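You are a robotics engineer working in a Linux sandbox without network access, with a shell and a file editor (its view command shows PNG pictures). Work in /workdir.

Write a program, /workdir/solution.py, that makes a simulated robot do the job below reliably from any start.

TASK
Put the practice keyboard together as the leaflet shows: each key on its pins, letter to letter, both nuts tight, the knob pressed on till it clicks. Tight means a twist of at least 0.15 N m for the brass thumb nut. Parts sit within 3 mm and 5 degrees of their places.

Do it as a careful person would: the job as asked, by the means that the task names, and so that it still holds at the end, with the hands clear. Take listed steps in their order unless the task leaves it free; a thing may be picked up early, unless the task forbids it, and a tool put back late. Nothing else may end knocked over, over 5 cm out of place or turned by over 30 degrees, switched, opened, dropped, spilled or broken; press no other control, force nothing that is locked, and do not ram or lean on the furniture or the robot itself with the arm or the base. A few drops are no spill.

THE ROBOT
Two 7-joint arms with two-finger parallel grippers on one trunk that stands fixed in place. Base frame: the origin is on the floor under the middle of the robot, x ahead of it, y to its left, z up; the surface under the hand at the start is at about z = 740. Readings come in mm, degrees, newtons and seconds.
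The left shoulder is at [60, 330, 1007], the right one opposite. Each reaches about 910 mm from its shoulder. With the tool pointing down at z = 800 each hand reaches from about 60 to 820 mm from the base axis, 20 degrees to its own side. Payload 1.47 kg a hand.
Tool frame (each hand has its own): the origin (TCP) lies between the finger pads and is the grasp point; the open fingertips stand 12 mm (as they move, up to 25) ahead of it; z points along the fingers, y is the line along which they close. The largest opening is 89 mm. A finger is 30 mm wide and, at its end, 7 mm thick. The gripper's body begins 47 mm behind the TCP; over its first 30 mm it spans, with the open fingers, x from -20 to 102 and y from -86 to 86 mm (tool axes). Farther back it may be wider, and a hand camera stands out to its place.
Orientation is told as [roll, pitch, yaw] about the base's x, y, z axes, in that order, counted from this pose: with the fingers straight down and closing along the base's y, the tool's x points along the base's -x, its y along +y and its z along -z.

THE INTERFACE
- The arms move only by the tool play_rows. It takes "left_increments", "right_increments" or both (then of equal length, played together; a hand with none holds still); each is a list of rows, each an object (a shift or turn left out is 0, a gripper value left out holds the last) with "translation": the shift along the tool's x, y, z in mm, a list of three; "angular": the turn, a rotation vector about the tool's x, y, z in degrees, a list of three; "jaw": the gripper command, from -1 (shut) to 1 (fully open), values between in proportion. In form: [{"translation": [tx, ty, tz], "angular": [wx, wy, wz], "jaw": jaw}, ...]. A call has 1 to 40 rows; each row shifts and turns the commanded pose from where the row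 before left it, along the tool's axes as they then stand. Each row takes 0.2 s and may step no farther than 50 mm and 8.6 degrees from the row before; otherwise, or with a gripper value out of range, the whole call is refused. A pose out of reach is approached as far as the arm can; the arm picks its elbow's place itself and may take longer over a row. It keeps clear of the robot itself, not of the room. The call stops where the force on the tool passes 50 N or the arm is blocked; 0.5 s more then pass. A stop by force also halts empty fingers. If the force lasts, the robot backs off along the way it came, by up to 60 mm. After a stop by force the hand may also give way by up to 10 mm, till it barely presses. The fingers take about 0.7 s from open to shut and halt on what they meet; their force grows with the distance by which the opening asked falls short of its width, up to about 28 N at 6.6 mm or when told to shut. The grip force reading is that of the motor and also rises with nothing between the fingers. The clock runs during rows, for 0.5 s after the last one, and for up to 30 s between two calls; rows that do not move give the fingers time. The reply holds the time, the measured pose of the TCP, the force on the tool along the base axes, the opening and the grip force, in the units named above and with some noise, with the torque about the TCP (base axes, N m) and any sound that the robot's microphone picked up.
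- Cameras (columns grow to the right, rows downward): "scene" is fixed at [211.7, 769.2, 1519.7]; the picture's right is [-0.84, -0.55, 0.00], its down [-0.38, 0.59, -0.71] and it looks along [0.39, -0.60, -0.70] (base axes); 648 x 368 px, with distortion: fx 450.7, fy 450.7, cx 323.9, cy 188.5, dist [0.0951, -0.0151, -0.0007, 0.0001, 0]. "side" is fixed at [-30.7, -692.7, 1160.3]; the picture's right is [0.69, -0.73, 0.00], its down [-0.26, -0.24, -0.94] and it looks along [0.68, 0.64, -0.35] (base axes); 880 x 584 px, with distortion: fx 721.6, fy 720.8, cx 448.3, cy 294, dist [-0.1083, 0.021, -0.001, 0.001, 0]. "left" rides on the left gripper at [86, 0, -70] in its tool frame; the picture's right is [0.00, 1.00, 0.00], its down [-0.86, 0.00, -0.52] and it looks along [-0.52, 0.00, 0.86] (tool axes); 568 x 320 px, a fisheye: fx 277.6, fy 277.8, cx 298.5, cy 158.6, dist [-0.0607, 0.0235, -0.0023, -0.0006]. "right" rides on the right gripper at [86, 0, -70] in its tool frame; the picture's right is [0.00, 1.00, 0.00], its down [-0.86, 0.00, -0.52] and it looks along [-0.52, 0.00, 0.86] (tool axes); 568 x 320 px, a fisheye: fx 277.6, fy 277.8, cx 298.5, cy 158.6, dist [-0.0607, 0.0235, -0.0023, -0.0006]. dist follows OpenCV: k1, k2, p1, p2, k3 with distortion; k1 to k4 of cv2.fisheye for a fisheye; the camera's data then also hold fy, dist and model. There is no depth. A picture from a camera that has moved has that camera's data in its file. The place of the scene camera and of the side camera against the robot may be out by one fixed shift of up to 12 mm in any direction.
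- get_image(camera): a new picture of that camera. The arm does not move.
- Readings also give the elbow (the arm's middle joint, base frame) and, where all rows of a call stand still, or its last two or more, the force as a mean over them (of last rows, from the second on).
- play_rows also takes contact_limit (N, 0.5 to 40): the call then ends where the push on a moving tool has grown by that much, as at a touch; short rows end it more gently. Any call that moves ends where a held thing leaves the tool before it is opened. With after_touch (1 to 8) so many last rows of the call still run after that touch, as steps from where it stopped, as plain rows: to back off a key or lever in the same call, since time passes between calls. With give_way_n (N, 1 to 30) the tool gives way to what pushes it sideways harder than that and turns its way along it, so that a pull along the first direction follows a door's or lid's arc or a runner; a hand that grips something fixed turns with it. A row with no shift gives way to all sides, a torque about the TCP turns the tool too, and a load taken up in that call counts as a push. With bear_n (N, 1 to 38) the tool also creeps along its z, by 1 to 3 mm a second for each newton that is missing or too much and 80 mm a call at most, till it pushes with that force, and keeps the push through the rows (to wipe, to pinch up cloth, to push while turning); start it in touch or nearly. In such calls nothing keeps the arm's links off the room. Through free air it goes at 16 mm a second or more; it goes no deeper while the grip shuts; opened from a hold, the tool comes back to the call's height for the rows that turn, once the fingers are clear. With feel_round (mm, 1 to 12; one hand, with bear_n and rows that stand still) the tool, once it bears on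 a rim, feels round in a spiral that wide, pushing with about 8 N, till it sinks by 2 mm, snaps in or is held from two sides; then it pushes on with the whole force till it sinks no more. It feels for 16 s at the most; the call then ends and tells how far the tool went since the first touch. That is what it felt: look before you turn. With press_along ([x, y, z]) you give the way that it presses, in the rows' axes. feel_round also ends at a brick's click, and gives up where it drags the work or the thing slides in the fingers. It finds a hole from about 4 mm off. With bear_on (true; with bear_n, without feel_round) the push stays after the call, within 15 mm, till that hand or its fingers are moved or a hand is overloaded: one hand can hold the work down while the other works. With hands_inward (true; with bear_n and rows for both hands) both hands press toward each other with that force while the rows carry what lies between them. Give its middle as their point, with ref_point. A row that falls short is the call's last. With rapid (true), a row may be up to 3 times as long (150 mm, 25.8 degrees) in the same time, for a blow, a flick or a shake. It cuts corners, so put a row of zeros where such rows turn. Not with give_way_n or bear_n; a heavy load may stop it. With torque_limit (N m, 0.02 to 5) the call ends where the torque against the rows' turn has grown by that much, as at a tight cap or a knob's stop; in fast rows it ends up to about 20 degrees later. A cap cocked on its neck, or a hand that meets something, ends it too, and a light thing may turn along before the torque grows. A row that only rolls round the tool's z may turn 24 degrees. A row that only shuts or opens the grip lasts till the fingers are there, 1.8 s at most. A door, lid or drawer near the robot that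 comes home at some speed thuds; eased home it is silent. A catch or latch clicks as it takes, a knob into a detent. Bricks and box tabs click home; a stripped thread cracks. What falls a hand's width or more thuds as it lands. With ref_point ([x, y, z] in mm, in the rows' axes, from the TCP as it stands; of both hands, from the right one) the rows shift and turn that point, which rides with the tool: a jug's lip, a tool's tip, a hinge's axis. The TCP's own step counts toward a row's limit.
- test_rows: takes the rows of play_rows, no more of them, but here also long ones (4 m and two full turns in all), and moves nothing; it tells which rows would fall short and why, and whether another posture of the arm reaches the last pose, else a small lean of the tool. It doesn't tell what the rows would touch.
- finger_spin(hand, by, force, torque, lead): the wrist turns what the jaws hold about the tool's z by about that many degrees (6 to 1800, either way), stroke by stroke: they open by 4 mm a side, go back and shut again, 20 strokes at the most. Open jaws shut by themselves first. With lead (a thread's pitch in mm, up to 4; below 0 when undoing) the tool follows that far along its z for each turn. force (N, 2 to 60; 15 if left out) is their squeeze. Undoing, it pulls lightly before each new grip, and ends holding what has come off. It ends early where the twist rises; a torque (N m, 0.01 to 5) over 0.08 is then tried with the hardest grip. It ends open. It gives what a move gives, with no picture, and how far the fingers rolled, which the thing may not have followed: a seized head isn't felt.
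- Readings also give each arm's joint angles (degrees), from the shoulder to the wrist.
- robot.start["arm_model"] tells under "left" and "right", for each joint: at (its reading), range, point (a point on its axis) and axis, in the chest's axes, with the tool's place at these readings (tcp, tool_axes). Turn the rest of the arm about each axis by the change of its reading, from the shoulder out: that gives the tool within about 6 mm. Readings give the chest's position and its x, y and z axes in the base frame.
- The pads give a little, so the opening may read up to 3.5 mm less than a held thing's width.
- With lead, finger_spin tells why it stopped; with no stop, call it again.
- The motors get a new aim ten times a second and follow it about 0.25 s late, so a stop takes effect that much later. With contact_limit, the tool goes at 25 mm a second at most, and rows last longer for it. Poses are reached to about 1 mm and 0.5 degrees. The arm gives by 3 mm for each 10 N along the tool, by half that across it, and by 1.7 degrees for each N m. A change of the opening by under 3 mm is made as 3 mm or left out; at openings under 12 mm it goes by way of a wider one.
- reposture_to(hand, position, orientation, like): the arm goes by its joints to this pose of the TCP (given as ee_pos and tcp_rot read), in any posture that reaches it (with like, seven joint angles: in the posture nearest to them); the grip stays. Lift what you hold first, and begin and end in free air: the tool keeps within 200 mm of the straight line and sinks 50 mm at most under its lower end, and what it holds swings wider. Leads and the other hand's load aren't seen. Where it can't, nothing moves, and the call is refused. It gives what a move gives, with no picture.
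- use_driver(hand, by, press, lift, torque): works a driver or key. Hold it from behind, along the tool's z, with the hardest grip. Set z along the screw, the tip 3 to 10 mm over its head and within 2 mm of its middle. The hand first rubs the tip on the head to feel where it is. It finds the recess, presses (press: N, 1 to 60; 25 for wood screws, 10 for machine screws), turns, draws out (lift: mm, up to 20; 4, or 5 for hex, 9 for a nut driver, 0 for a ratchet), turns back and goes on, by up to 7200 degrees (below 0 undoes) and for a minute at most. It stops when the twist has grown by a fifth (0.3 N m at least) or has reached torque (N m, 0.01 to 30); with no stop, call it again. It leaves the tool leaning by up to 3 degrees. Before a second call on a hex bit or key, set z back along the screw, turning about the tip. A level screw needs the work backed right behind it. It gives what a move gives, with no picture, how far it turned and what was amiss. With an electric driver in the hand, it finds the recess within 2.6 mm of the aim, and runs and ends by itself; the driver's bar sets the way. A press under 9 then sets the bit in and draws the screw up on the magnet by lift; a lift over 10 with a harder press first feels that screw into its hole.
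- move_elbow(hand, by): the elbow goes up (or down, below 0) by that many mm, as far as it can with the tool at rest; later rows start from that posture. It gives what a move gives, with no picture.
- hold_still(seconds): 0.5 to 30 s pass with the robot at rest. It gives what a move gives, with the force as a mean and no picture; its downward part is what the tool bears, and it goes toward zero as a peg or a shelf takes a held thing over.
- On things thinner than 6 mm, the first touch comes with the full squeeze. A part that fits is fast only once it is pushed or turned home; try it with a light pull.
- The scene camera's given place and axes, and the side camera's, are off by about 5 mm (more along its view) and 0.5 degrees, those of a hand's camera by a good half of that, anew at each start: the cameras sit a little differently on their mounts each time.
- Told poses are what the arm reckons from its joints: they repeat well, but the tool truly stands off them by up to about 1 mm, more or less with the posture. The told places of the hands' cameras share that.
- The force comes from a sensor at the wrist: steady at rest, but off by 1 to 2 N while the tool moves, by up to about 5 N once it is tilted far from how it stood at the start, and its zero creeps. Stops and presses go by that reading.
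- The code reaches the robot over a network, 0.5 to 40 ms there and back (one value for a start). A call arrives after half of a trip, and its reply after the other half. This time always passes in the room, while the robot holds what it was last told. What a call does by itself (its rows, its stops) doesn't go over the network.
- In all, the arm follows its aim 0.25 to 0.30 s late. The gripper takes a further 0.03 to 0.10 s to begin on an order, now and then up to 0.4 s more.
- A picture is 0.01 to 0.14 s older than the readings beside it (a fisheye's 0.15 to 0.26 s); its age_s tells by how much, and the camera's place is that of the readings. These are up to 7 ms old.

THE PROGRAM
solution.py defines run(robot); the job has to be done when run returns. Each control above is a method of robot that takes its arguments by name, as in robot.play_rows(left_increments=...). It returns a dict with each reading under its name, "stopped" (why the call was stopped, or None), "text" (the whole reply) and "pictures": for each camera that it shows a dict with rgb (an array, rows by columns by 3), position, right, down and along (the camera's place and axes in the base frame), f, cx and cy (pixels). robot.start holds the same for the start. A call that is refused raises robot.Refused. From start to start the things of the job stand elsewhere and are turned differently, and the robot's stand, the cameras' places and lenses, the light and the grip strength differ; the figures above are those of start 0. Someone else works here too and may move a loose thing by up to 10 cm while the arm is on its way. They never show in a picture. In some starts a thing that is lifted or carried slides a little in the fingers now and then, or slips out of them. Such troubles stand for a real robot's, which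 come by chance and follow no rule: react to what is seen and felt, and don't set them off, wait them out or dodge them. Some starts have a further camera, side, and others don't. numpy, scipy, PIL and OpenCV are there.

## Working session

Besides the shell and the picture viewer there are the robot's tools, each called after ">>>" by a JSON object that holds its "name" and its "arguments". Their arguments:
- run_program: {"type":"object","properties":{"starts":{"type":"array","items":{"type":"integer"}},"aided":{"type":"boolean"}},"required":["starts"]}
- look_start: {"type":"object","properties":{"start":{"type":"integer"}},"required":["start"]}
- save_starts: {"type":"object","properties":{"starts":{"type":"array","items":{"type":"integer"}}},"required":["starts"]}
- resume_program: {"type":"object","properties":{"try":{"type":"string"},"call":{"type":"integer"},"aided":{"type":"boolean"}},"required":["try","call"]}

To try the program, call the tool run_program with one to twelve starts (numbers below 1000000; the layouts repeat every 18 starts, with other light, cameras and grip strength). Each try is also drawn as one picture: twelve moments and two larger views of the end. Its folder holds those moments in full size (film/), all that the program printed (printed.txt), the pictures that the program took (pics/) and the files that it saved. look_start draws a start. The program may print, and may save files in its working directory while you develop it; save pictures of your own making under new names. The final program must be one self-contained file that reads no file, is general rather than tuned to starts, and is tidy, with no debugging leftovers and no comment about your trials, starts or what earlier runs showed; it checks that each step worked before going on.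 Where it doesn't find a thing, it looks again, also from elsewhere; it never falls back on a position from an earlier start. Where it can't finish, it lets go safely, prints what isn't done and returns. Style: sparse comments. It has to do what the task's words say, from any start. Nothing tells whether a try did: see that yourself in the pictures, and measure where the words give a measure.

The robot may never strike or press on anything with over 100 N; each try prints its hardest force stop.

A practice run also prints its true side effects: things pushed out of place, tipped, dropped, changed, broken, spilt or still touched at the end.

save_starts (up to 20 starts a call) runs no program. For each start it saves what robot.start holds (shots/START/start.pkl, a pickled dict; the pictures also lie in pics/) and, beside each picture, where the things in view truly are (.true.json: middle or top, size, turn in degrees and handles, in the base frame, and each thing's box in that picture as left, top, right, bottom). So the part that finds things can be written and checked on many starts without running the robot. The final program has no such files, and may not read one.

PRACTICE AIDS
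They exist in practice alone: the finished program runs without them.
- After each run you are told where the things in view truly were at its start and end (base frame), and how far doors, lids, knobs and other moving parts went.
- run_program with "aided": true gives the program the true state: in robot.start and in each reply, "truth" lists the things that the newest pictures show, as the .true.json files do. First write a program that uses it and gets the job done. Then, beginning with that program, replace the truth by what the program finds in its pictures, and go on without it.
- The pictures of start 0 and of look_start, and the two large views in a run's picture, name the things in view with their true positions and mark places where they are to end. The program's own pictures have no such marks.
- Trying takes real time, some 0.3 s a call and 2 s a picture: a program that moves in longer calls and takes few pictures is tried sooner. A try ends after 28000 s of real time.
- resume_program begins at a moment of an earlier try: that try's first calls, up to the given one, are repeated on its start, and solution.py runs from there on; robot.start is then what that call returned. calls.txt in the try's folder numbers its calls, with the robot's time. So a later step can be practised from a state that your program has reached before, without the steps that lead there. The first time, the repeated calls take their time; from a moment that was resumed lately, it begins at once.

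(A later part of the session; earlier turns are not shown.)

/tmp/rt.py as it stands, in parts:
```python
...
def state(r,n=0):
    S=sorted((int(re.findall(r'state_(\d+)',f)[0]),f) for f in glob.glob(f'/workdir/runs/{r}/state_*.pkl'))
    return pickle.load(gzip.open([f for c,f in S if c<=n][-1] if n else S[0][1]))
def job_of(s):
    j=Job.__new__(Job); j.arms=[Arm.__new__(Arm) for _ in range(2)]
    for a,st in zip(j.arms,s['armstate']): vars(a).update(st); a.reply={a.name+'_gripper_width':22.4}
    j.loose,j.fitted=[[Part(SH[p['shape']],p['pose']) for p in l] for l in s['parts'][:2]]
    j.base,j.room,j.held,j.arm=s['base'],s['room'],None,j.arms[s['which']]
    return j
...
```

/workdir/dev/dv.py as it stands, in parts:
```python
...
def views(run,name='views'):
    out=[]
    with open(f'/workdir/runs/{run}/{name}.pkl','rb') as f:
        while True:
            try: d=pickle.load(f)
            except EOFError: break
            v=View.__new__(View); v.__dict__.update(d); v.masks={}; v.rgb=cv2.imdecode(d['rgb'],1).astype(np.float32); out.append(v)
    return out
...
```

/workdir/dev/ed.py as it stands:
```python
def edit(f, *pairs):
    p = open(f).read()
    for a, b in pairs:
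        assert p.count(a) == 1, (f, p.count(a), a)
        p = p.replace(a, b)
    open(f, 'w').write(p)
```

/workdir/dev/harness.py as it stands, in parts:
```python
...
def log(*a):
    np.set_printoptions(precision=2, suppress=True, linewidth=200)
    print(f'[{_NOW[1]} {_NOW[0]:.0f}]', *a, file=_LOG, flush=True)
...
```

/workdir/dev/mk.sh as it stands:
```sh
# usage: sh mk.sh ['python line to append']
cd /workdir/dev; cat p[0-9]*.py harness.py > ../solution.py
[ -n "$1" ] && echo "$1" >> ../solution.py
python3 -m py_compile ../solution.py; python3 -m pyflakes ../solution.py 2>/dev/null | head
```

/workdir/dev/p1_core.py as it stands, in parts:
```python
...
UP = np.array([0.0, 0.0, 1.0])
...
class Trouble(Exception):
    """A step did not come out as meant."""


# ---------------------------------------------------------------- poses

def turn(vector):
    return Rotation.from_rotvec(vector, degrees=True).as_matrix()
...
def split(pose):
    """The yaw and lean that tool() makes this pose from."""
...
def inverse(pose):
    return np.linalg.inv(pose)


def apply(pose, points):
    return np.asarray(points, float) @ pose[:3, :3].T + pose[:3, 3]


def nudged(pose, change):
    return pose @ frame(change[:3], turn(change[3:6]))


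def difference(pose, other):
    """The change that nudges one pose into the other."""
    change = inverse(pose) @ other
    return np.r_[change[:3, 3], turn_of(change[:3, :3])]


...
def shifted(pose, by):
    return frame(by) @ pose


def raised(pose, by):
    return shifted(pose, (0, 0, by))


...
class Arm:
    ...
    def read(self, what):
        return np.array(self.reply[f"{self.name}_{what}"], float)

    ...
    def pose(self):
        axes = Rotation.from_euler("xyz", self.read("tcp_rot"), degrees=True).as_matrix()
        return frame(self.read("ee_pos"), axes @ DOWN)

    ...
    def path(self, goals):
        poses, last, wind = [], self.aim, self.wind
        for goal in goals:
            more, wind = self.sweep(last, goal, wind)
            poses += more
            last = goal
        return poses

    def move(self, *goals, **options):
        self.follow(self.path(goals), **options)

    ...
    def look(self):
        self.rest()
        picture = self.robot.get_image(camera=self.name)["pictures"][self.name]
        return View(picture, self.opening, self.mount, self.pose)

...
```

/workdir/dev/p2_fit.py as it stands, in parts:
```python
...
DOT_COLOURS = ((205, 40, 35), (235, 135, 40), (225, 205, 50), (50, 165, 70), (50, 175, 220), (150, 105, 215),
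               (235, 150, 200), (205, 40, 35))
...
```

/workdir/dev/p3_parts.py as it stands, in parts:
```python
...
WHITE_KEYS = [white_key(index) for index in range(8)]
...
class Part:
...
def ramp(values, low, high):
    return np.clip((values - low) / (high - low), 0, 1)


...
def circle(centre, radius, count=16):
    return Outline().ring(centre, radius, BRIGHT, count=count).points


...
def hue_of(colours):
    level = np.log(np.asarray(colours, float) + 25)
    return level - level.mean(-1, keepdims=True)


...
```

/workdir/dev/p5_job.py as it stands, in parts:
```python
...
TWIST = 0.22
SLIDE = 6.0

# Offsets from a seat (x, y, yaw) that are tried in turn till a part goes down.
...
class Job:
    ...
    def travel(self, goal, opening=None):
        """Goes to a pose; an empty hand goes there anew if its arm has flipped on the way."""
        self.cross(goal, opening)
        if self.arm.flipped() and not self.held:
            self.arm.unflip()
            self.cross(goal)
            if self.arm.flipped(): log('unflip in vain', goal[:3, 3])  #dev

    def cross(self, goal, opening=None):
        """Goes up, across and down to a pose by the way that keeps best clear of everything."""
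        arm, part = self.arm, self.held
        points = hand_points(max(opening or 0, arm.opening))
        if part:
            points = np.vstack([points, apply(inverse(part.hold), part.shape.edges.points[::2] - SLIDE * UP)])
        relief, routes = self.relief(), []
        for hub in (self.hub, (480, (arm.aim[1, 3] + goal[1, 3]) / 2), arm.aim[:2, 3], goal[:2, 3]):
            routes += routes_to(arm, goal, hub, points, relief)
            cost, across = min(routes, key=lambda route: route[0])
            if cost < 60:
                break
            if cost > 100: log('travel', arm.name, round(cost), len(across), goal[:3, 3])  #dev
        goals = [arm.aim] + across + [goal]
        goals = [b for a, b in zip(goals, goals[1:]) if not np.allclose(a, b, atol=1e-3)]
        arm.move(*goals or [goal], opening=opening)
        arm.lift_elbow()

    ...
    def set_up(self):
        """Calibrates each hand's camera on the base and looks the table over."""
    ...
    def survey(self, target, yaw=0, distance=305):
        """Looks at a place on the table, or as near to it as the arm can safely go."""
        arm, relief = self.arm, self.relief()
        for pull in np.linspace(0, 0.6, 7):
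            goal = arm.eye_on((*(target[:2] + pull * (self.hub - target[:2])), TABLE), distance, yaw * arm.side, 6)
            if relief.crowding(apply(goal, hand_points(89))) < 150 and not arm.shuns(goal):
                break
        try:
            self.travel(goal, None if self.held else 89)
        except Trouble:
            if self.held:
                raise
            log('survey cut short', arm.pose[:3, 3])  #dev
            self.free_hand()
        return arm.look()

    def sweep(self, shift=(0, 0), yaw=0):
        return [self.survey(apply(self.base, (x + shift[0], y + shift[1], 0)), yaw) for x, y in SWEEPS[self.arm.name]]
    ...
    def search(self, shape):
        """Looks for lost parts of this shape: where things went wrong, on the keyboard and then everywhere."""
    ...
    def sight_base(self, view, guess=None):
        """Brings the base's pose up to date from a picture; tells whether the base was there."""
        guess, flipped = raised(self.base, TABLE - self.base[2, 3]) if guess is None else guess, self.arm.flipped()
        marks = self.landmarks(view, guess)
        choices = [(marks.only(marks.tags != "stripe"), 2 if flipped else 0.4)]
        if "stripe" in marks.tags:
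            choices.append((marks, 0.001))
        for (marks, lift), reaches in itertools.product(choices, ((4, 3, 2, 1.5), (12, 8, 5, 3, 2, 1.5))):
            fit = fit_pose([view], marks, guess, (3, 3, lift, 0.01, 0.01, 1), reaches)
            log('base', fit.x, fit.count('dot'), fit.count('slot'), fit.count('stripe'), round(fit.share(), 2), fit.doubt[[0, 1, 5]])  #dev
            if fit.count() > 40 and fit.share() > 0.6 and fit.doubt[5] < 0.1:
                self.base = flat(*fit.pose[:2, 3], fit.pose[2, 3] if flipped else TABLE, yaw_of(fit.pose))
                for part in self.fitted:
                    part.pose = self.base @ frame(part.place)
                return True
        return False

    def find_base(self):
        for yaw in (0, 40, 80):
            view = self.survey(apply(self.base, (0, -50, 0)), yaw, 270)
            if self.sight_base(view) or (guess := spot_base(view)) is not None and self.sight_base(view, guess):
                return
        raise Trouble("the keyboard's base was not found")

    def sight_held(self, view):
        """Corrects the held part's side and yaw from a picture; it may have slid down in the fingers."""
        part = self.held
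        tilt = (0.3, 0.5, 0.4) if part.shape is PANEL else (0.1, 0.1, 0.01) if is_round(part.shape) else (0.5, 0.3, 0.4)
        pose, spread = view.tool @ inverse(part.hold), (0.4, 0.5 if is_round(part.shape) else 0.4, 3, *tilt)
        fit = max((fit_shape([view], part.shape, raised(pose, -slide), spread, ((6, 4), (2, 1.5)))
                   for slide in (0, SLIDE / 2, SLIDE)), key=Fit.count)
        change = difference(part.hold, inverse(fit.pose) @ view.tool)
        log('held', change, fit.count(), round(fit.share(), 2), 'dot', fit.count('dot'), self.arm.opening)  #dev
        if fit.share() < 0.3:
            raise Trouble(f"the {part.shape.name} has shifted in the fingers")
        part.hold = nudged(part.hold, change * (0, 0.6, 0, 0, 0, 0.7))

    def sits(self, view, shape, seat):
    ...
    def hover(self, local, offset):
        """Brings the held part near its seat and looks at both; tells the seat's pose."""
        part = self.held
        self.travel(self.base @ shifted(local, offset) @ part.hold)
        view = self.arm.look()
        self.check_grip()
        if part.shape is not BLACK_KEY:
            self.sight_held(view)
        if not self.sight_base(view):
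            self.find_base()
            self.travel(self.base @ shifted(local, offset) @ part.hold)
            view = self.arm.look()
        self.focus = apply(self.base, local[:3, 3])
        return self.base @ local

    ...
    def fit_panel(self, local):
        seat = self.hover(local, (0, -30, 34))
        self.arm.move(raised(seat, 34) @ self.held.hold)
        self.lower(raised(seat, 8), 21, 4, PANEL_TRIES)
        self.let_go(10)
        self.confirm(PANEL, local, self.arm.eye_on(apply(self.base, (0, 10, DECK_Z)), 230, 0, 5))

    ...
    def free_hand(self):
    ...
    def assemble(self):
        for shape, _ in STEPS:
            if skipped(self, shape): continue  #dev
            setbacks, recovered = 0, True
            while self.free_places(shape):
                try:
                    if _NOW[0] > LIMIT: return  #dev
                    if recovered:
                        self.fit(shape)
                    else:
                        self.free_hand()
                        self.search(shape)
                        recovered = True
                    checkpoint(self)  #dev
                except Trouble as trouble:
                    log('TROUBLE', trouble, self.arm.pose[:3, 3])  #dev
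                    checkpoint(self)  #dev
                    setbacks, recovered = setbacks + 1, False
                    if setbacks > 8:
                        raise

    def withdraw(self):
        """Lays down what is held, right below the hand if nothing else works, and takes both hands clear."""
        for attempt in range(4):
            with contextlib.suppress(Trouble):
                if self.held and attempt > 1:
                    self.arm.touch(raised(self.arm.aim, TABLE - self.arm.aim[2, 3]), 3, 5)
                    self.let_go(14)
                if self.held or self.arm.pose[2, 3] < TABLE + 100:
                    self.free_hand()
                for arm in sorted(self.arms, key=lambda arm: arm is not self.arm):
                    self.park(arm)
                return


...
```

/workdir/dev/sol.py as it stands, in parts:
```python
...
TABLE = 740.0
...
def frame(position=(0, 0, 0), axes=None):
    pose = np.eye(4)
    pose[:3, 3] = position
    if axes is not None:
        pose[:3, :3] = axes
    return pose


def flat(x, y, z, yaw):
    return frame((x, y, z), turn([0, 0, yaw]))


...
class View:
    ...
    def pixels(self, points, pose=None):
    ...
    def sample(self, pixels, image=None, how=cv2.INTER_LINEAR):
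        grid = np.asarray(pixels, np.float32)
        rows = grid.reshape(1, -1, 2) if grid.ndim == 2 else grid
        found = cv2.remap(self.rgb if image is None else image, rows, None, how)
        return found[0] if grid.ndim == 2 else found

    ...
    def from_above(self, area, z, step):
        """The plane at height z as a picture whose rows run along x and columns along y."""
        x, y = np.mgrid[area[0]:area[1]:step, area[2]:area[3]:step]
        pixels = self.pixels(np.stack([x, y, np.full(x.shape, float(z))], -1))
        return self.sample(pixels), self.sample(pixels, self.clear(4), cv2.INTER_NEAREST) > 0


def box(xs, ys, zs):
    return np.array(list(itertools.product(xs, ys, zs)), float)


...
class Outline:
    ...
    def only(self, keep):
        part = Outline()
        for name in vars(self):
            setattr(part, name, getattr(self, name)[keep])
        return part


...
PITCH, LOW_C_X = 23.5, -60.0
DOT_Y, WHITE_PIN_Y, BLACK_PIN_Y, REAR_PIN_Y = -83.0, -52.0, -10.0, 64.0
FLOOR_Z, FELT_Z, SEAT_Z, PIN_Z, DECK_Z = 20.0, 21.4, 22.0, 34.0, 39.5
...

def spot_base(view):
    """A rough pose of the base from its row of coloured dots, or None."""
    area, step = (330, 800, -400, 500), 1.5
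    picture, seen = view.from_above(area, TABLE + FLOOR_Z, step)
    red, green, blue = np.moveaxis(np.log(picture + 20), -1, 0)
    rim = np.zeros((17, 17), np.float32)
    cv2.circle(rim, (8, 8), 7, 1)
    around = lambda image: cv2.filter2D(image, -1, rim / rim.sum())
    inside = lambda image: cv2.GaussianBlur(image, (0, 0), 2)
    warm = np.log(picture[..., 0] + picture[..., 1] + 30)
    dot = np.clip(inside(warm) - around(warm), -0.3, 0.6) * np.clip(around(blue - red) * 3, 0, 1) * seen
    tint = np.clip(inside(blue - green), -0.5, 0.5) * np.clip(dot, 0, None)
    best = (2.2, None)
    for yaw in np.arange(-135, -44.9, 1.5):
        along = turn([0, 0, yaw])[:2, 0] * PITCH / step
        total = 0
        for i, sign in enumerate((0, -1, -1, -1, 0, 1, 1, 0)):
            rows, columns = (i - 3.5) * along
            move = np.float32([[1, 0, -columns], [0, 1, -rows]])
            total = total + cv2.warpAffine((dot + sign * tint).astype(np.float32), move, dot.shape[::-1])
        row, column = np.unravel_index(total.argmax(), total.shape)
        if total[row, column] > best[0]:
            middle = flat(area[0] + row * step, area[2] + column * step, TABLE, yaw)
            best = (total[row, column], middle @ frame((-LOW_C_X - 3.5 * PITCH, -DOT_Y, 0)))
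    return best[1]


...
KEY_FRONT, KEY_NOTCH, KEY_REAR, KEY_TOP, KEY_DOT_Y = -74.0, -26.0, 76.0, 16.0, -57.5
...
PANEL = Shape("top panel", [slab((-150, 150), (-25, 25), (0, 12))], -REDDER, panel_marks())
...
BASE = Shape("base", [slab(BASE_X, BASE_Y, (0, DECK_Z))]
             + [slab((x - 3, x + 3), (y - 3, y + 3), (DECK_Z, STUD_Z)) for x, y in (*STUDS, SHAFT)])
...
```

View /tmp/a.png

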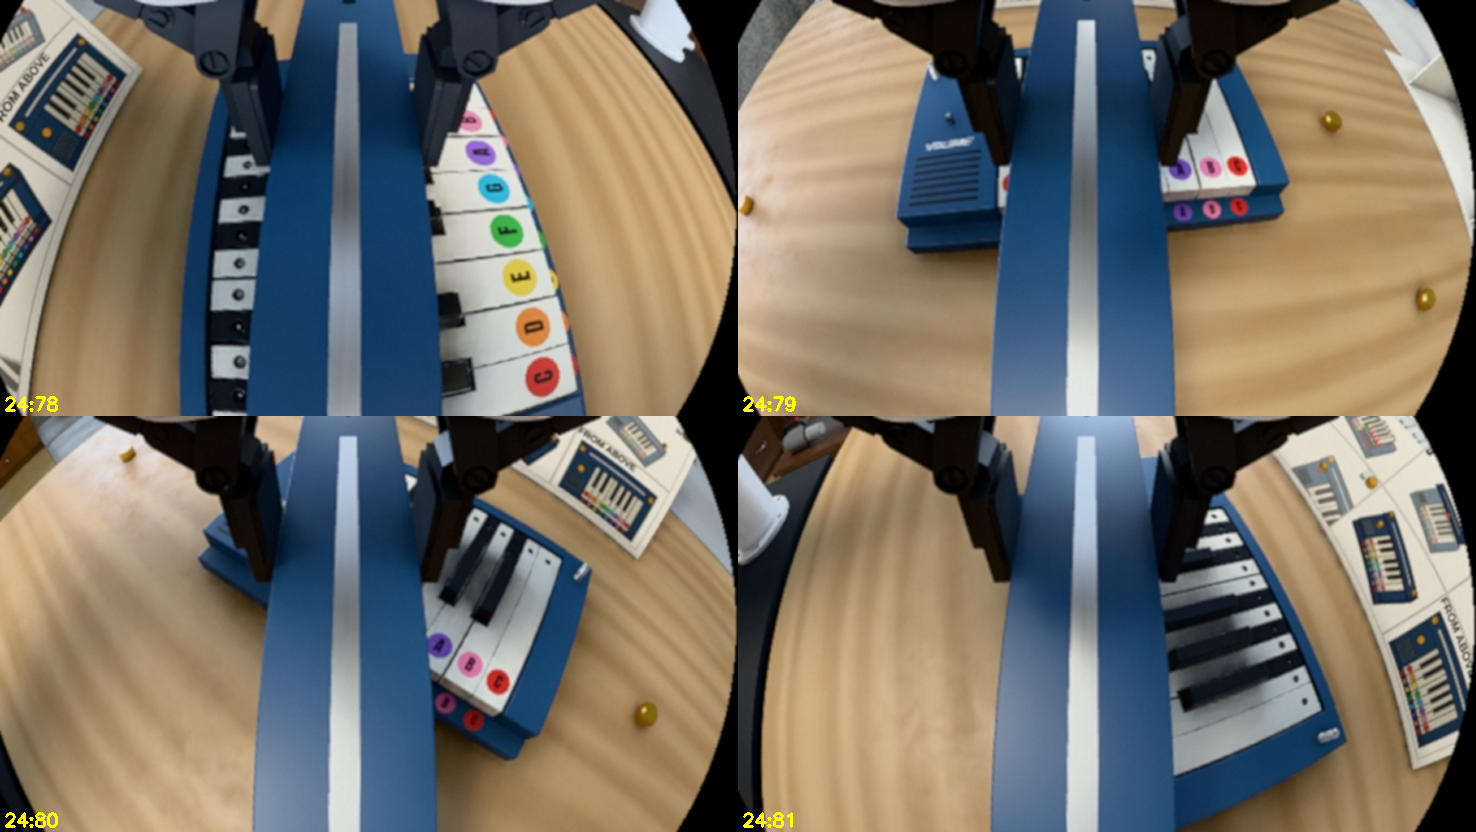

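```bash
cd /workdir/dev; mkdir -p bak7; cp p*.py bak7/; cat > /tmp/e.py <<'E'
from ed import edit
edit('p2_fit.py',
('''def spot_base(view):
    """A rough pose of the base from its row of coloured dots, or None."""''',
'''def spot_base(view, y=DOT_Y, z=FLOOR_Z):
    """A rough pose of the base from a row of coloured dots on it, or None."""'''),
('view.from_above(area, TABLE + FLOOR_Z, step)','view.from_above(area, TABLE + z, step)'),
('middle @ frame((-LOW_C_X - 3.5 * PITCH, -DOT_Y, 0))','middle @ frame((-LOW_C_X - 3.5 * PITCH, -y, 0))'))
E
PYTHONPATH=. python3 /tmp/e.py; cat /tmp/db.py; head -c 600 sol.py | head -5; ls -la sol.py; sed -n 250,493p p3_parts.py
```

```text
import sys,time; sys.path.insert(0,'/tmp')
from tu import *
SH={s.name:s for s,_ in STEPS}
def cases():
    for f in sorted(glob.glob('/workdir/runs/023_*/drop_*.pkl'),key=lambda f:(int(f.split('start')[1].split('/')[0]),f)):
        yield f.split('/')[3],pickle.load(open(f,'rb'))
_V={}
def vs(r,c):
    if r not in _V: _V.clear(); _V[r]=views(r)
    return [_V[r][i] for i in c['views']]
if __name__=='__main__':
    last={r:c for r,c in cases()}
    ims=[]
    for r,c in last.items():
        v=vs(r,c)[0]; im=np.ascontiguousarray(up(v)[20:260,90:470]); cv2.putText(im,r[9:],(4,20),0,.7,(255,255,0),2); ims.append(im)
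    save(tile(ims,3))
"""Puts the practice keyboard together: black keys, white keys, top panel, nuts, knob."""
import contextlib
import functools
import itertools
import math
-rw-r--r-- 1 agent agent 114652 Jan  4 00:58 sol.py
            beside = (along < length / 2) * (np.abs(across - width / 2 - rim) < 3)
            beyond = (across < width / 2) * (np.abs(along - length / 2 - rim / 2) < 3)
            kernel = inside / inside.sum() - 0.7 * beside / beside.sum() - 0.3 * beyond / beyond.sum()
            score = cv2.filter2D(image, -1, kernel.astype(np.float32), borderType=cv2.BORDER_CONSTANT)
            heading[score > best] = angle
            best = np.maximum(best, score)
        on_table = cv2.blur(self.bare.astype(np.float32), (half + 15,) * 2) > 0.25
        rows, columns = np.nonzero(on_table & (best > least) & (best >= cv2.dilate(best, np.ones((11, 11), np.uint8))))
        places = self.corner + self.step * np.stack([rows, columns], 1)
        return sorted(zip(best[rows, columns], *places.T, heading[rows, columns]), reverse=True)


def best_views(views, pose, shape, count=3, least=0.02):
    """The views that show most of a part most sharply."""
    points = apply(pose, shape.edges.points[::5])
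    merits = []
    for view in views:
        shown = view.sample(view.pixels(points), view.clear(), cv2.INTER_NEAREST).mean()
        merits.append(shown ** 2 * sharpness(view, points).mean() * (shown > 0.4))
    return [views[i] for i in np.argsort(merits)[::-1][:count] if merits[i] > max(least, 0.12 * max(merits))]


def circle(centre, radius, count=16):
    return Outline().ring(centre, radius, BRIGHT, count=count).points


def carry(poses, points):
    """The points as each of a stack of poses carries them."""
    return np.einsum("nij,pj->npi", poses[:, :3, :3], points) + poses[:, None, :3, 3]


def hue_of(colours):
    level = np.log(np.asarray(colours, float) + 25)
    return level - level.mean(-1, keepdims=True)


def dot_gaps(views, poses):
    """For a white key at each pose: how far the colour where its dot would be lies from each note's."""
    spots = np.vstack([circle((0, KEY_DOT_Y, KEY_TOP), 6.3, 12), circle((0, -39, KEY_TOP), 6, 6)])
    hues, gaps = hue_of(DOT_COLOURS), np.full((len(poses), 8), np.nan)
    for view in views:
        pixels = view.pixels(carry(poses, spots))
        shown = (view.sample(pixels, view.clear(), cv2.INTER_NEAREST) > 0).mean(1) > 0.9
        shown &= sharpness(view, carry(poses, spots[:1])[:, 0]) > 0.06
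        seen = hue_of(view.sample(pixels))
        white = seen[:, 12:].mean(1, keepdims=True)
        seen = seen[:, :12] - white
        strength = np.clip(seen.mean(1) @ hues.T / (hues ** 2).sum(1), 0.4, 1.4)
        apart = np.linalg.norm(seen[:, :, None] - strength[:, None, :, None] * hues, axis=-1).mean(1)
        tinted = np.maximum(np.linalg.norm(white, axis=-1) - 0.15, 0)
        gap = apart / (strength * np.linalg.norm(hues, axis=1)) + 2 * tinted
        gaps = np.fmin(gaps, np.where(shown[:, None], gap, np.nan))
    return np.nan_to_num(gaps, nan=UNSEEN)


def hole_contrast(view, pose):
    """How much darker or warmer than its top a black key is where its hole should be."""
    line = box((-0.7, 0.7), REAR_PIN_Y + np.array([-1.5, 0, 1.5, -8, -6.5, 6.5, 8]), (KEY_TOP,))
    colours = np.log(view.sample(view.pixels(apply(pose, line))).reshape(2, 7, 3).mean(0) + 8)
    gaps = np.array([colours[around].mean(0) - colours[:3] for around in ([3, 4], [5, 6])])
    return np.maximum((gaps @ BRIGHT).min(0), (gaps @ -REDDER).min(0)).max()


def cold_top(view, pose):
    """How much colder in colour the top of a black key is than what shows beside and beyond it."""
    classify(view)
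    cold = lambda points: view.sample(view.pixels(apply(pose, points)), view.cold).mean()
    top = np.vstack([box((-3.5, 0, 3.5), np.linspace(-17, 35, 8), (27,)), box((-4, 4), (52, 58, 70), (KEY_TOP,))])
    ends = lambda out: np.vstack([box((-3, 0, 3), (-20.5 - out,), (27,)), box((-3, 0, 3), (75.6 + out,), (KEY_TOP,))])
    return (cold(top) - min(cold(top + (side, 0, 0)) for side in (-12, 12)) + cold(ends(-1.8)) - cold(ends(1.8))) / 2


def face_doubt(view, pose, shape):
    """How far the end of a nut or knob that a view shows belies its pose: the lower one has a hole, the upper none."""
    pose, shape = pose @ shape.roll, shape.upright
    eye = apply(inverse(pose), view.pose[:3, 3]) - shape.middle
    facing = eye[2] / np.linalg.norm(eye)
    end = (0, 0, shape.high[2] if facing > 0 else 0.4)
    middle, rim = (np.log(view.sample(view.pixels(apply(pose, circle(end, radius)))) @ BRIGHT + 8)
                   for radius in (1.5, 6))
    hole = ramp(np.percentile(rim, 35) - middle.mean(), 0.08, 0.25)
    return ramp(abs(facing), 0.15, 0.3) * (hole if facing > 0 else 1 - hole)


ROUGH, TILTED, ROUGH_REACH = (5, 6, 0.3, 0.01, 0.01, 3), (5, 6, 3, 3, 1, 3), ((5, 4), (3, 2, 1.5))


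def merit_of(part):
    return part.merit


def count_of(shape, parts):
    return sum(part.shape.upright is shape for part in parts)


def lying(shape, x, y, yaw):
    return flat(x, y, TABLE, yaw) @ frame(-shape.middle * (1, 1, 0))


def rated(views, shape, pose, reaches=ROUGH_REACH, known=False, spread=ROUGH):
    """The part as fitted to the views that show it best, with a merit; a known one need not show its dot or hole."""
    near = best_views(views, pose, shape)
    if not near:
        return Part(shape, pose, 0.0)
    fit = fit_shape(near, shape, pose, spread, reaches)
    merit = np.mean((fit.strong / (1 + (fit.miss / 0.9) ** 4))[fit.seen]) if fit.seen.any() else 0.0
    if shape in WHITE_KEYS:
        gap = dot_gaps(views, fit.pose[None])[0, WHITE_KEYS.index(shape)]
        merit -= 0.1 if known and gap == UNSEEN else 0.6 * np.clip(gap - 0.3, 0, 1)
    if shape is BLACK_KEY:
        merit += np.mean([0.25 * ramp(hole_contrast(view, fit.pose), 0.1, 0.5)
                          + 0.25 * ramp(cold_top(view, fit.pose), 0.1, 0.9) for view in near]) - 0.25
    if is_round(shape) and not (known and shape.angle):
        merit -= 0.4 * np.mean([face_doubt(view, fit.pose, shape) for view in near])
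    return Part(shape, fit.pose, merit)


def refound(view, shape, pose, turnable=True):
    """The part in a close view, wherever near this pose it lies."""
    if is_round(shape):
        rounds = [[(x, y, 0) for x, y in ((0, 0), (5, 0), (-5, 0), (0, 5), (0, -5))]]
    else:
        rounds = [[(0, along, 0) for along in (0, 6, -6, 13, -13)],
                  list(itertools.product((-6, 0, 6), (-7, 7), (-7, 0, 7)))]
    middle, best = frame(shape.middle), Part(shape, pose, 0.0)
    for starts in rounds:
        if best.merit < 0.75:
            moves = [flat(*((along, side) if shape is PANEL else (side, along)), 0, yaw) for side, along, yaw in starts]
            poses = [pose @ middle @ move @ inverse(middle) for move in moves]
            best = max(best, *(rated([view], shape, each, ((8, 5), (3, 2, 1.5)), True) for each in poses), key=merit_of)
    if shape is BLACK_KEY and turnable and best.merit < 0.7:
        other = refound(view, shape, lying(shape, *best.centre[:2], yaw_of(best.pose) + 180), False)
        return other if other.merit > best.merit + 0.15 else best
    return best


def polished(views, part):
    """The best match near a first one that may have caught on a shadow."""
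    for _ in range(2):
        if part.merit < 0.8:
            x, y = part.centre[:2]
            poses = [lying(part.shape, x, y, yaw_of(part.pose) + yaw) @ frame((side, along, 0))
                     for yaw in (-5, 5, 175, 185) for side in (-3, 3) for along in (-4, 4)]
            part = max([part] + [rated(views, part.shape, pose) for pose in poses], key=merit_of)
    return part


def propped(views, part):
    """A better match for a key, if there is one, with either end or both resting on other parts."""
    if part.merit > 0.75 or len(best_views(views, part.pose, part.shape)) < 2:
        return part
    middle, slope = frame(part.shape.middle), math.degrees(KEY_TOP / np.ptp(part.shape.corners[:, 1]))
    poses = [part.pose @ middle @ frame((0, 0, lift), turn([tilt, 0, yaw])) @ inverse(middle)
             for lift, tilt in ((8, slope), (8, -slope), (16, 0)) for yaw in (0, 180)]
    best = max((rated(views, part.shape, pose, spread=TILTED) for pose in poses), key=merit_of)
    best.merit -= 0.08
    return max(part, best, key=merit_of) if apply(best.pose, part.shape.corners)[:, 2].min() > TABLE - 3 else part


def best_way(views, ways, x, y, yaw):
    """The best match here among the ways in which a part may lie."""
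    found = []
    for way in ways:
        if is_round(way):
            x, y = rated(views, way, lying(way, x, y, yaw)).centre[:2]
            found += [rated(views, way, lying(way, x, y, yaw + more))
                      for more in range(0, 360, 360 if spins(way) else 15)]
        else:
            part = polished(views, rated(views, way, lying(way, x, y, yaw)))
            found.append(part if way is PANEL else propped(views, part))
    log('ways', *[f'{w.name[:2]}{w.angle}:{max(p.merit for p in found if p.shape is w):.2f}' for w in ways])  #dev
    return max(found, key=lambda part: part.merit - 0.1 * (is_round(part.shape) and not spins(part.shape)))


def white_key_at(views, x, y, heading):
    found = []
    for yaw in (heading - 90, heading + 90):
        pose = lying(WHITE_KEYS[1], x, y, yaw)
        tries = np.array([pose @ frame((dx, dy, 0)) for dx in range(-8, 9, 2) for dy in range(-20, 21, 2)])
        gaps = dot_gaps(views, tries)
        for index in np.argsort(gaps.min(0))[:3]:
            if gaps[:, index].min() < 0.6:
                found.append(rated(views, WHITE_KEYS[index], tries[gaps[:, index].argmin()]))
    return found


def guess_parts(views, chart, wanted):
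    guesses = []
    if wanted & set(WHITE_KEYS):
        for _, x, y, heading in chart.bars(PALE, 150, 13, 15, 0.35)[:24]:
            guesses += white_key_at(views, x, y, heading)
    if BLACK_KEY in wanted:
        for score, x, y, heading in chart.bars(DARK, 98, 10, 16, 0.3)[:12]:
            best = max((rated(views, BLACK_KEY, lying(BLACK_KEY, x, y, heading + way) @ frame((0, along, 0)))
                        for way in (-90, 90) for along in (-6, 6)), key=merit_of)
            guesses.append(polished(views, best) if score > 0.6 else best)
    if wanted & {NUT, KNOB}:
        for _, x, y, _ in chart.bars(GOLD, 18, 18, 14, 0.25)[:8]:
            guesses += [rated(views, shape, lying(shape, x, y, 0)) for shape in (NUT, KNOB)]
            guesses[-1].merit += 0.05  # From afar the knob passes for a nut more readily than a nut for the knob.
    if PANEL in wanted:
        for _, x, y, heading in chart.bars(BLUE, 296, 46, 8, 0.35)[:3]:
            guesses.append(rated(views, PANEL, lying(PANEL, x, y, heading)))
    return [part for part in guesses if in_the_open(chart, part)]


def ways_of(shape):
    return [shape, *TUMBLED.get(shape, ())]


def guess_tumbled(views, chart, shape):
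    bar = (GOLD, 18, 18, 14) if is_round(shape) else (DARK, 98, 18, 16) if shape is BLACK_KEY else (PALE, 150, 15, 15)
    guesses = [best_way(views, ways_of(shape), x, y, heading + 90) for _, x, y, heading in chart.bars(*bar, 0.25)[:5]]
    return [part for part in guesses if in_the_open(chart, part)]


def in_the_open(chart, part):
    low, high = part.shape.low - 16, part.shape.high + 16
    around = Outline().loop([low[:2], (high[0], low[1]), high[:2], (low[0], high[1])], 0, BRIGHT).points
    return chart.bare[chart.index(apply(part.pose, around))].mean() > (0.3 if part.merit > 0.75 else 0.55)


def still_there(views, part):
    """Brings a known part's pose up to date, if the views show its place well."""
    if not best_views(views, part.pose, part.shape, least=0.25):
        return True
    seen = rated(views, part.shape, part.pose, known=True)
    if seen.merit > 0.6:
        part.pose = seen.pose
    return seen.merit > 0.35


def choose_parts(guesses, stock, taken):
    """The best of the guesses, so many of each shape, no two in one place and none where it is taken."""
    parts = []
    for part in sorted(guesses, key=merit_of, reverse=True):
        shape = part.shape
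        length = (shape.high - shape.low) * (0, 1, 0)
        inside = apply(part.pose, shape.middle + np.linspace(-0.4, 0.4, 9)[:, None] * length)
        if (part.merit > (0.4 if is_round(shape) else 0.5)
                and count_of(shape.upright, parts) < stock.get(shape.upright, 0)
                and all((other.distance(inside) > 0).mean() > 0.6 for other in parts + taken)):
            parts.append(part)
    return parts
```

```bash
cd /workdir/dev; cat > /tmp/e.py <<'E'
from ed import edit
edit('p1_core.py',
('''    """A step did not come out as meant."""
''','''    """A step did not come out as meant."""


# A picture that shows nothing of what was expected may also make a fit fail.
SETBACKS = (Trouble, ValueError, IndexError, cv2.error)
'''))
edit('p5_job.py',
('''            points = np.vstack([points, apply(inverse(part.hold), part.shape.edges.points[::2] - SLIDE * UP)])
''','''            sag = DROOP if part.shape is PANEL else SLIDE
            points = np.vstack([points, apply(inverse(part.hold), part.shape.edges.points[::2] - sag * UP)])
'''),
('SLIDE = 6.0\n','SLIDE, DROOP = 6.0, 20.0\n'),
('''        choices = [(marks.only(marks.tags != "stripe"), 2 if flipped else 0.4)]
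        if "stripe" in marks.tags:
''','''        plain = marks.only(marks.tags != "stripe")
        choices = [(plain, 2 if flipped else 0.4)] if len(plain.points) else []
        if "stripe" in marks.tags:
'''),
('''    def find_base(self):
        for yaw in (0, 40, 80):
            view = self.survey(apply(self.base, (0, -50, 0)), yaw, 270)
            if self.sight_base(view) or (guess := spot_base(view)) is not None and self.sight_base(view, guess):
                return
        raise Trouble("the keyboard's base was not found")
''','''    def find_base(self):
        """Looks for the base, which may have been pushed; tells whether it was found."""
        for yaw in (0, 40, 80):
            view = self.survey(apply(self.base, (0, -50, 0)), yaw, 270)
            guesses = [spot_base(view, *row) for row in ((DOT_Y, FLOOR_Z), (KEY_DOT_Y, SEAT_Z + KEY_TOP))]
            if any(guess is not None and self.sight_base(view, guess) for guess in guesses) or self.sight_base(view):
                return True
        return False
'''),
('''        """Corrects the held part's side and yaw from a picture; it may have slid down in the fingers."""''',
 '''        """Corrects the held part's side and yaw from a picture, and its tilt if it is a panel that droops."""'''),
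('''        part.hold = nudged(part.hold, change * (0, 0.6, 0, 0, 0, 0.7))
''','''        droops = part.shape is PANEL and abs(change[4]) > 0.8
        part.hold = nudged(part.hold, change * (droops, 0.6, droops, 0, droops, 0.7))
'''),
('''            self.find_base()
            self.travel(self.base @ shifted(local, offset) @ part.hold)
            view = self.arm.look()
''','''            if part.shape is PANEL or not self.find_base():
                raise Trouble("the keyboard's base is not where it was")
            self.travel(self.base @ shifted(local, offset) @ part.hold)
            self.sight_base(self.arm.look())
'''),
('''        self.arm.move(raised(seat, 34) @ self.held.hold)
''','''        self.arm.move(raised(self.arm.aim, 16), raised(seat, 50) @ self.held.hold)
'''),
('''                        self.free_hand()
                        self.search(shape)
''','''                        self.free_hand()
                        self.find_base()
                        self.search(shape)
'''),
('''                except Trouble as trouble:
                    log('TROUBLE', trouble, self.arm.pose[:3, 3])  #dev
''','''                except SETBACKS as trouble:
                    print(f"Setback with the {shape.name}:", trouble)
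                    log('TROUBLE', repr(trouble), self.arm.pose[:3, 3])  #dev
'''),
('''            except Trouble:
                self.free_hand()
        self.set_up()''','''            except SETBACKS:
                self.free_hand()
        self.set_up()'''),
('''            with contextlib.suppress(Trouble):
                if self.held and attempt > 1:''','''            with contextlib.suppress(*SETBACKS):
                if self.held and attempt > 1:'''),
('''    except Trouble as trouble:
        print("Stopped:", trouble)''','''    except SETBACKS as trouble:
        print("Stopped:", trouble)'''))
E
PYTHONPATH=. python3 /tmp/e.py; sh mk.sh; head -12 /tmp/tu.py
cat > /tmp/t.py <<'E'
import sys; sys.path.insert(0,'/tmp')
from rt import *
sol.log=lambda *a:None
np.set_printoptions(precision=1,suppress=True)
for d in sorted(glob.glob('/workdir/runs/0[23][780]_start*'))[-34:]:
    r=d.split('/')[-1]; L=open(d+'/log.txt').read().split('\n')
    i=[k for k,l in enumerate(L) if 'seated top' in l]
    if not i: continue
    l=[l for l in L[:i[0]] if '] view' in l][-1]; n=int(l.split()[3]); c=int(l[1:].split()[0])
    v=views(r)[n]; j=job_of(state(r,c)); j.arm.flipped=lambda:False; true=j.base.copy()
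    out=[]
    for row in ((DOT_Y, FLOOR_Z), (KEY_DOT_Y, SEAT_Z + KEY_TOP)):
        g=spot_base(v,*row); j.base=true.copy()
        out.append(None if g is None else (difference(true,g)[[0,1,5]], j.sight_base(v,g), difference(true,j.base)[[0,1,5]]))
    print(r,*out)
E
python3 /tmp/t.py | sed 's/array//g'
```

```text
import sys,time; sys.path.insert(0,'/tmp')
from ps import *
from z import crop
def d(p): return f'{p.shape.name}/{p.shape.angle} {p.centre[:2].round()} y{yaw_of(p.pose):.0f} m{p.merit:.2f}'
def overlay(v,p,half):
    size=280; c=p.centre; px=v.pixels(np.array([c],float))[0]; h=half*v.focal[0]/np.linalg.norm(v.pose[:3,3]-c)
    a=np.ascontiguousarray(crop(v,c,half,size))
    for q in v.pixels(apply(p.pose,p.shape.outline(v,p.pose).points)):
        cv2.circle(a,tuple(np.round((px+h-q)*size/2/h).astype(int).tolist()),1,(0,255,0),-1)
    return a
if __name__=='__main__':
  for s in (WHITE_KEYS[6],WHITE_KEYS[1],BLACK_KEY,PANEL,NUT,KNOB):Traceback (most recent call last):
  File "/tmp/t.py", line 14, in <module>
    out.append(None if g is None else (difference(true,g)[[0,1,5]], j.sight_base(v,g), difference(true,j.base)[[0,1,5]]))
                                                                    ~~~~~~~~~~~~^^^^^
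  File "/workdir/dev/sol.py", line 1800, in sight_base
    marks = self.landmarks(view, guess)
  File "/workdir/dev/sol.py", line 1788, in landmarks
    outline.join(part.shape.marks.only(np.isin(part.shape.marks.tags, ("dot", "stripe"))), part.place)
                                                                                           ^^^^^^^^^^
AttributeError: 'Part' object has no attribute 'place'
```

```bash
cd /workdir/dev; python3 - <<'E'
s=open('/tmp/rt.py').read()
s=s.replace("    j.base,j.room","    for p,q in zip(j.fitted,s['parts'][1]): p.place=q['place']\n    j.base,j.room")
open('/tmp/rt.py','w').write(s)
E
python3 /tmp/t.py | sed 's/array//g; s/  */ /g'
```

```text
027_start112 (([-24.3, 173.5, 0.4]), False, ([0., 0., 0.])) (([-18. , 133.1, 0.4]), False, ([0., 0., 0.]))
027_start113 (([ -8.1, 173.6, -0.2]), False, ([ 0., -0., 0.])) (([-26.2, 134.6, -0.2]), False, ([ 0., -0., 0.]))
027_start114 (([-26.9, 173. , -0.2]), False, ([ 0., 0., -0.])) (([-21. , 132.5, -0.2]), False, ([ 0., 0., -0.]))
027_start115 (([-14.9, 173. , -0. ]), False, ([-0., 0., 0.])) (([-31.5, 132.5, -0. ]), False, ([-0., 0., 0.]))
027_start116 (([-15.4, 173.6, -0. ]), False, ([ 0., 0., -0.])) (([-23. , 133.1, -0. ]), False, ([ 0., 0., -0.]))
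027_start117 (([-14.6, 171.5, -0.2]), False, ([0., 0., 0.])) (([-20.7, 132.6, -0.2]), False, ([0., 0., 0.]))
027_start118 (([-16.9, 173.6, 0. ]), False, ([-0., -0., 0.])) (([-24.4, 133.1, 0. ]), False, ([-0., -0., 0.]))
027_start119 (([ -4.5, 173.6, 0. ]), False, ([0., 0., 0.])) (([-13.5, 133.1, 0. ]), False, ([0., 0., 0.]))
027_start120 (([-20. , 173.5, 0.3]), False, ([ 0., 0., -0.])) (([-28.8, 133. , 0.3]), False, ([ 0., 0., -0.]))
027_start121 (([-17.3, 173.2, 0.4]), False, ([0., 0., 0.])) (([-24.5, 132.6, 0.4]), False, ([0., 0., 0.]))
027_start122 (([-15.2, 172.6, 0. ]), False, ([ 0., 0., -0.])) (([-22.7, 132. , 0. ]), False, ([ 0., 0., -0.]))
027_start123 (([ -7.6, 173.2, 0.1]), False, ([-0., 0., -0.])) (([-24. , 134.2, 0.1]), False, ([-0., 0., -0.]))
028_start136 (([-30.8, 172.2, 0.1]), False, ([0., 0., 0.])) (([-23.3, 133.2, 0.1]), False, ([0., 0., 0.]))
028_start137 (([-16.4, 173.4, -0.2]), False, ([ 0., 0., -0.])) (([-25.5, 133. , -0.2]), False, ([ 0., 0., -0.]))
028_start138 (([-19.6, 171.9, 0.1]), False, ([ 0., 0., -0.])) (([-25.5, 131.4, 0.1]), False, ([ 0., 0., -0.]))
028_start139 (([-19. , 173.6, 0.5]), False, ([ 0., -0., 0.])) (([-29.1, 133. , 0.5]), False, ([ 0., -0., 0.]))
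028_start140 (([-10.8, 172.5, -0.4]), False, ([ 0., -0., 0.])) (([-18.6, 132. , -0.4]), False, ([ 0., -0., 0.]))
028_start141 (([-13.7, 173. , 0.1]), False, ([0., 0., 0.])) (([-24.2, 134. , 0.1]), False, ([0., 0., 0.]))
028_start142 (([-15.1, 173.8, 0.1]), False, ([ 0., -0., 0.])) (([-30.1, 133.3, 0.1]), False, ([ 0., -0., 0.]))
028_start143 (([-15.6, 173.1, -0.2]), False, ([ 0., 0., -0.])) (([-23.2, 132.7, -0.2]), False, ([ 0., 0., -0.]))
028_start144 (([-19.2, 172.7, -0. ]), False, ([0., 0., 0.])) (([-28.2, 133.7, -0. ]), False, ([0., 0., 0.]))
028_start147 (([ -4.9, 173.2, 0.1]), False, ([ 0., -0., -0.])) (([-19.9, 134.2, 0.1]), False, ([ 0., -0., -0.]))
030_start125 (([-32. , 172.5, 0.2]), False, ([ 0., -0., -0.])) (([-24.4, 133.5, 0.2]), False, ([ 0., -0., -0.]))
030_start130 (([-16.2, 173.4, -0.1]), False, ([ 0., -0., -0.])) (([-23.7, 134.4, -0.1]), False, ([ 0., -0., -0.]))
030_start131 (([-17.5, 173.9, -0.1]), False, ([-0., 0., -0.])) (([-25.1, 133.4, -0.1]), False, ([-0., 0., -0.]))
030_start132 (([-30.6, 174.3, -0. ]), False, ([ 0., 0., -0.])) (([-23.1, 133.8, -0. ]), False, ([ 0., 0., -0.]))
030_start133 (([-22.8, 172.2, -0.2]), False, ([-0., 0., -0.])) (([-16.9, 133.2, -0.2]), False, ([-0., 0., -0.]))
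030_start134 (([-16.8, 174.2, 0.7]), False, ([-0., 0., -0.])) (([-28.3, 133.6, 0.7]), False, ([-0., 0., -0.]))
030_start135 (([-29.2, 173.6, 0.3]), False, ([ 0., -0., 0.])) (([-20. , 134.6, 0.3]), False, ([ 0., -0., 0.]))
030_start145 (([-17.2, 173.5, -0.3]), False, ([0., 0., 0.])) (([-21.9, 133. , -0.3]), False, ([0., 0., 0.]))
030_start146 (([-16.4, 173. , 0.3]), False, ([0., 0., 0.])) (([-26.7, 132.4, 0.3]), False, ([0., 0., 0.]))
```

```bash
cd /workdir/dev; cp bak7/p2_fit.py p2_fit.py; cat > /tmp/e.py <<'E'
from ed import edit
edit('p3_parts.py',
('''def hole_contrast(view, pose):''','''def trace_base(view, base, keys):
    """A rough pose of a base that may have been pushed, from the colours of its dots and those of so many keys."""
    dots = [(i, DOT_Y, FLOOR_Z, 5) for i in range(8)] + [(i, KEY_DOT_Y, SEAT_Z + KEY_TOP, 6.3) for i in range(keys)]
    spots = np.vstack([circle((LOW_C_X + i * PITCH, y, z), radius, 6) for i, y, z, radius in dots])
    hues = hue_of([DOT_COLOURS[dot[0]] for dot in dots]).repeat(6, 0)
    shifts, found = box(range(-60, 61, 2), range(-60, 61, 2), (0,)), []
    for pose in [base @ flat(0, 0, 0, yaw) for yaw in np.arange(-24, 25, 1.5)]:
        seen = hue_of(view.sample(view.pixels(apply(pose, spots) + shifts[:, None])))
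        along = (seen * hues).sum(-1) / np.linalg.norm(hues, axis=-1)
        merits = ramp(along / (np.linalg.norm(seen, axis=-1) + 0.1), 0.4, 0.9).sum(1)
        found.append(Part(BASE, shifted(pose, shifts[merits.argmax()]), merits.max()))
    return max(found, key=merit_of).pose


def hole_contrast(view, pose):'''))
edit('p5_job.py',
('''            guesses = [spot_base(view, *row) for row in ((DOT_Y, FLOOR_Z), (KEY_DOT_Y, SEAT_Z + KEY_TOP))]
            if any(guess is not None and self.sight_base(view, guess) for guess in guesses) or self.sight_base(view):
''','''            keys = sum(part.shape in WHITE_KEYS for part in self.fitted)
            if self.sight_base(view, trace_base(view, self.base, keys)) or self.sight_base(view):
'''),
('''        guess, flipped = raised(self.base, TABLE - self.base[2, 3]) if guess is None else guess, self.arm.flipped()
''','''        guess = raised(self.base if guess is None else guess, TABLE - self.base[2, 3])
        flipped = self.arm.flipped()
'''))
E
PYTHONPATH=. python3 /tmp/e.py; sh mk.sh
cat > /tmp/t.py <<'E'
import sys; sys.path.insert(0,'/tmp')
from rt import *
sol.log=lambda *a:None
np.set_printoptions(precision=1,suppress=True)
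rng=np.random.default_rng(0)
for d in sorted(glob.glob('/workdir/runs/0[23][780]_start*'))[-34::2]:
  r=d.split('/')[-1]; L=open(d+'/log.txt').read().split('\n'); V=views(r); out=[]
  for tag in ('seated top','first','seated nut'):
    i=[k for k,l in enumerate(L) if tag in l]
    if tag=='first': n=0;c=0
    elif not i: continue
    else: l=[l for l in L[:i[0]] if '] view' in l][-1]; n=int(l.split()[3]); c=int(l[1:].split()[0])
    v=V[n]; j=job_of(state(r,c)); j.arm.flipped=lambda:False; true=j.base.copy()
    if tag=='first': v.pose=nudged(v.told,j.arms[0].mount)
    j.base=true@flat(*rng.uniform(-35,35,2),0,rng.uniform(-15,15)); t=time.time()
    g=trace_base(v,j.base,sum(p.shape in WHITE_KEYS for p in j.fitted))
    out.append((difference(true,g)[[0,1,5]], j.sight_base(v,g), difference(true,j.base)[[0,1,5]]))
  print(r,round(time.time()-t,1),*out)
E
python3 /tmp/t.py | sed 's/array//g; s/  */ /g; s/[()]//g'
```

```text
027_start112 1.3 [-0.5, -0.2, -0.3], True, [ 0., -0., -0.] [ 2.1, -0.1, -1.1], True, [ 1.7, 0.5, -0.6] [-0.6, 0.1, 1.3], True, [-0., 0., 0.]
027_start114 1.4 [0.4, 0.2, 0.1], True, [-0., 0., 0.] [ 1. , 1.4, -0.6], True, [-0.1, 0.4, 0. ] [-20.7, 25.4, 2.7], False, [-22.7, 25.4, 1.2]
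027_start116 1.3 [-0. , 0.6, -0.7], True, [0., 0., 0.] [-0.2, 0.1, -0.1], True, [-0.5, -0. , 0.3] [-22. , 23.8, 2.9], False, [ 8.1, -8.1, 14.9]
027_start118 1.3 [-0.3, 1. , 0. ], True, [ 0., -0., -0.] [-0.9, 0. , 1.1], True, [-1.1, -0.2, 0.6] [-16.9, 25.2, 1.8], False, [15.5, 1.8, -5.7]
027_start120 1.4 [ 1.1, 1.3, -0.5], True, [ 0., 0., -0.] [ 2. , -1. , -0.8], True, [ 1.6, -0.1, -0.4] [-21.9, 24.2, 4.2], False, [ 6.6, -11.3, -3.3]
027_start122 1.3 [ 1.3, 0.9, -0.8], True, [-0., -0., -0.] [ 0.7, -2.9, -0.4], True, [ 0.1, -2. , -0.5] [-2.4, 0.3, 1.8], True, [-0., 0., 0.]
028_start136 1.3 [ 0.5, -0.5, 0. ], True, [0., 0., 0.] [ 0.8, -0.8, 0.1], True, [ 1.1, -0.5, -0.4] [-19.8, 25.1, 2.7], False, [ -6.7, -21.1, -12.3]
028_start138 1.3 [-0.4, -0.1, 0.7], True, [0., 0., 0.] [ 0.9, 0.9, -1. ], True, [ 0. , 0.4, -0.5] [-21.6, 25. , 3.8], False, [-27.6, 9. , 12.8]
028_start140 1.2 [-0.4, -0.2, -0. ], True, [-0., 0., 0.] [ 0.7, 0.4, -0.1], True, [-0.2, -0.5, 0.3] [-0.6, 1.4, 0.2], True, [0., 0., 0.]
028_start142 1.4 [-0.2, 0.1, -0.4], True, [-0., 0., 0.] [-2.1, 0.4, 0.3], True, [-0. , 1. , -0.5] [-21.6, 25.2, 3.9], False, [ 30.2, -27. , 6.9]
028_start144 1.2 [-0.1, 0.8, 0.4], True, [-0., 0., 0.] [-0.5, -0.4, 0.2], True, [ 0.1, -0.1, 0. ] [-16.6, 25.1, 1.2], False, [-24.6, 33.1, 11.7]
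028_start146 0.6 [ 0.6, -1.4, -0.5], True, [-0.6, -0.8, -0.2]
030_start124 0.6 [-0.7, -0.5, 0.5], True, [-1.1, 0.2, 0.2]
030_start130 1.2 [ 0.7, -0. , -0.6], True, [ 0., 0., -0.] [-0.2, 0.2, 0.4], True, [-0.1, 0.5, 0.1] [-17. , 23.4, 2. ], False, [-33. , 15.3, -14.5]
030_start132 1.2 [ 0.1, 0.9, -0.6], True, [ 0., -0., -0.] [-0.3, -0.1, 0.5], True, [0.2, 0.4, 0. ] [-21. , 25.1, 3.5], False, [-10.9, -4.9, 14. ]
030_start134 1.2 [ 0.1, 1.1, -0.2], True, [-0., 0., 0.] [ 1.1, 0.7, -0.8], True, [ 0.3, -0.1, -0.1] [-0.8, 0.1, 1.6], True, [-0., 0., 0.]
030_start145 1.1 [-0.3, 0.3, -0.3], True, [0., 0., 0.] [-1.9, 0.3, 0.8], True, [-1.1, -0.4, 0.8] [-1.8, 1. , 1.6], True, [-0., -0., 0.]
```

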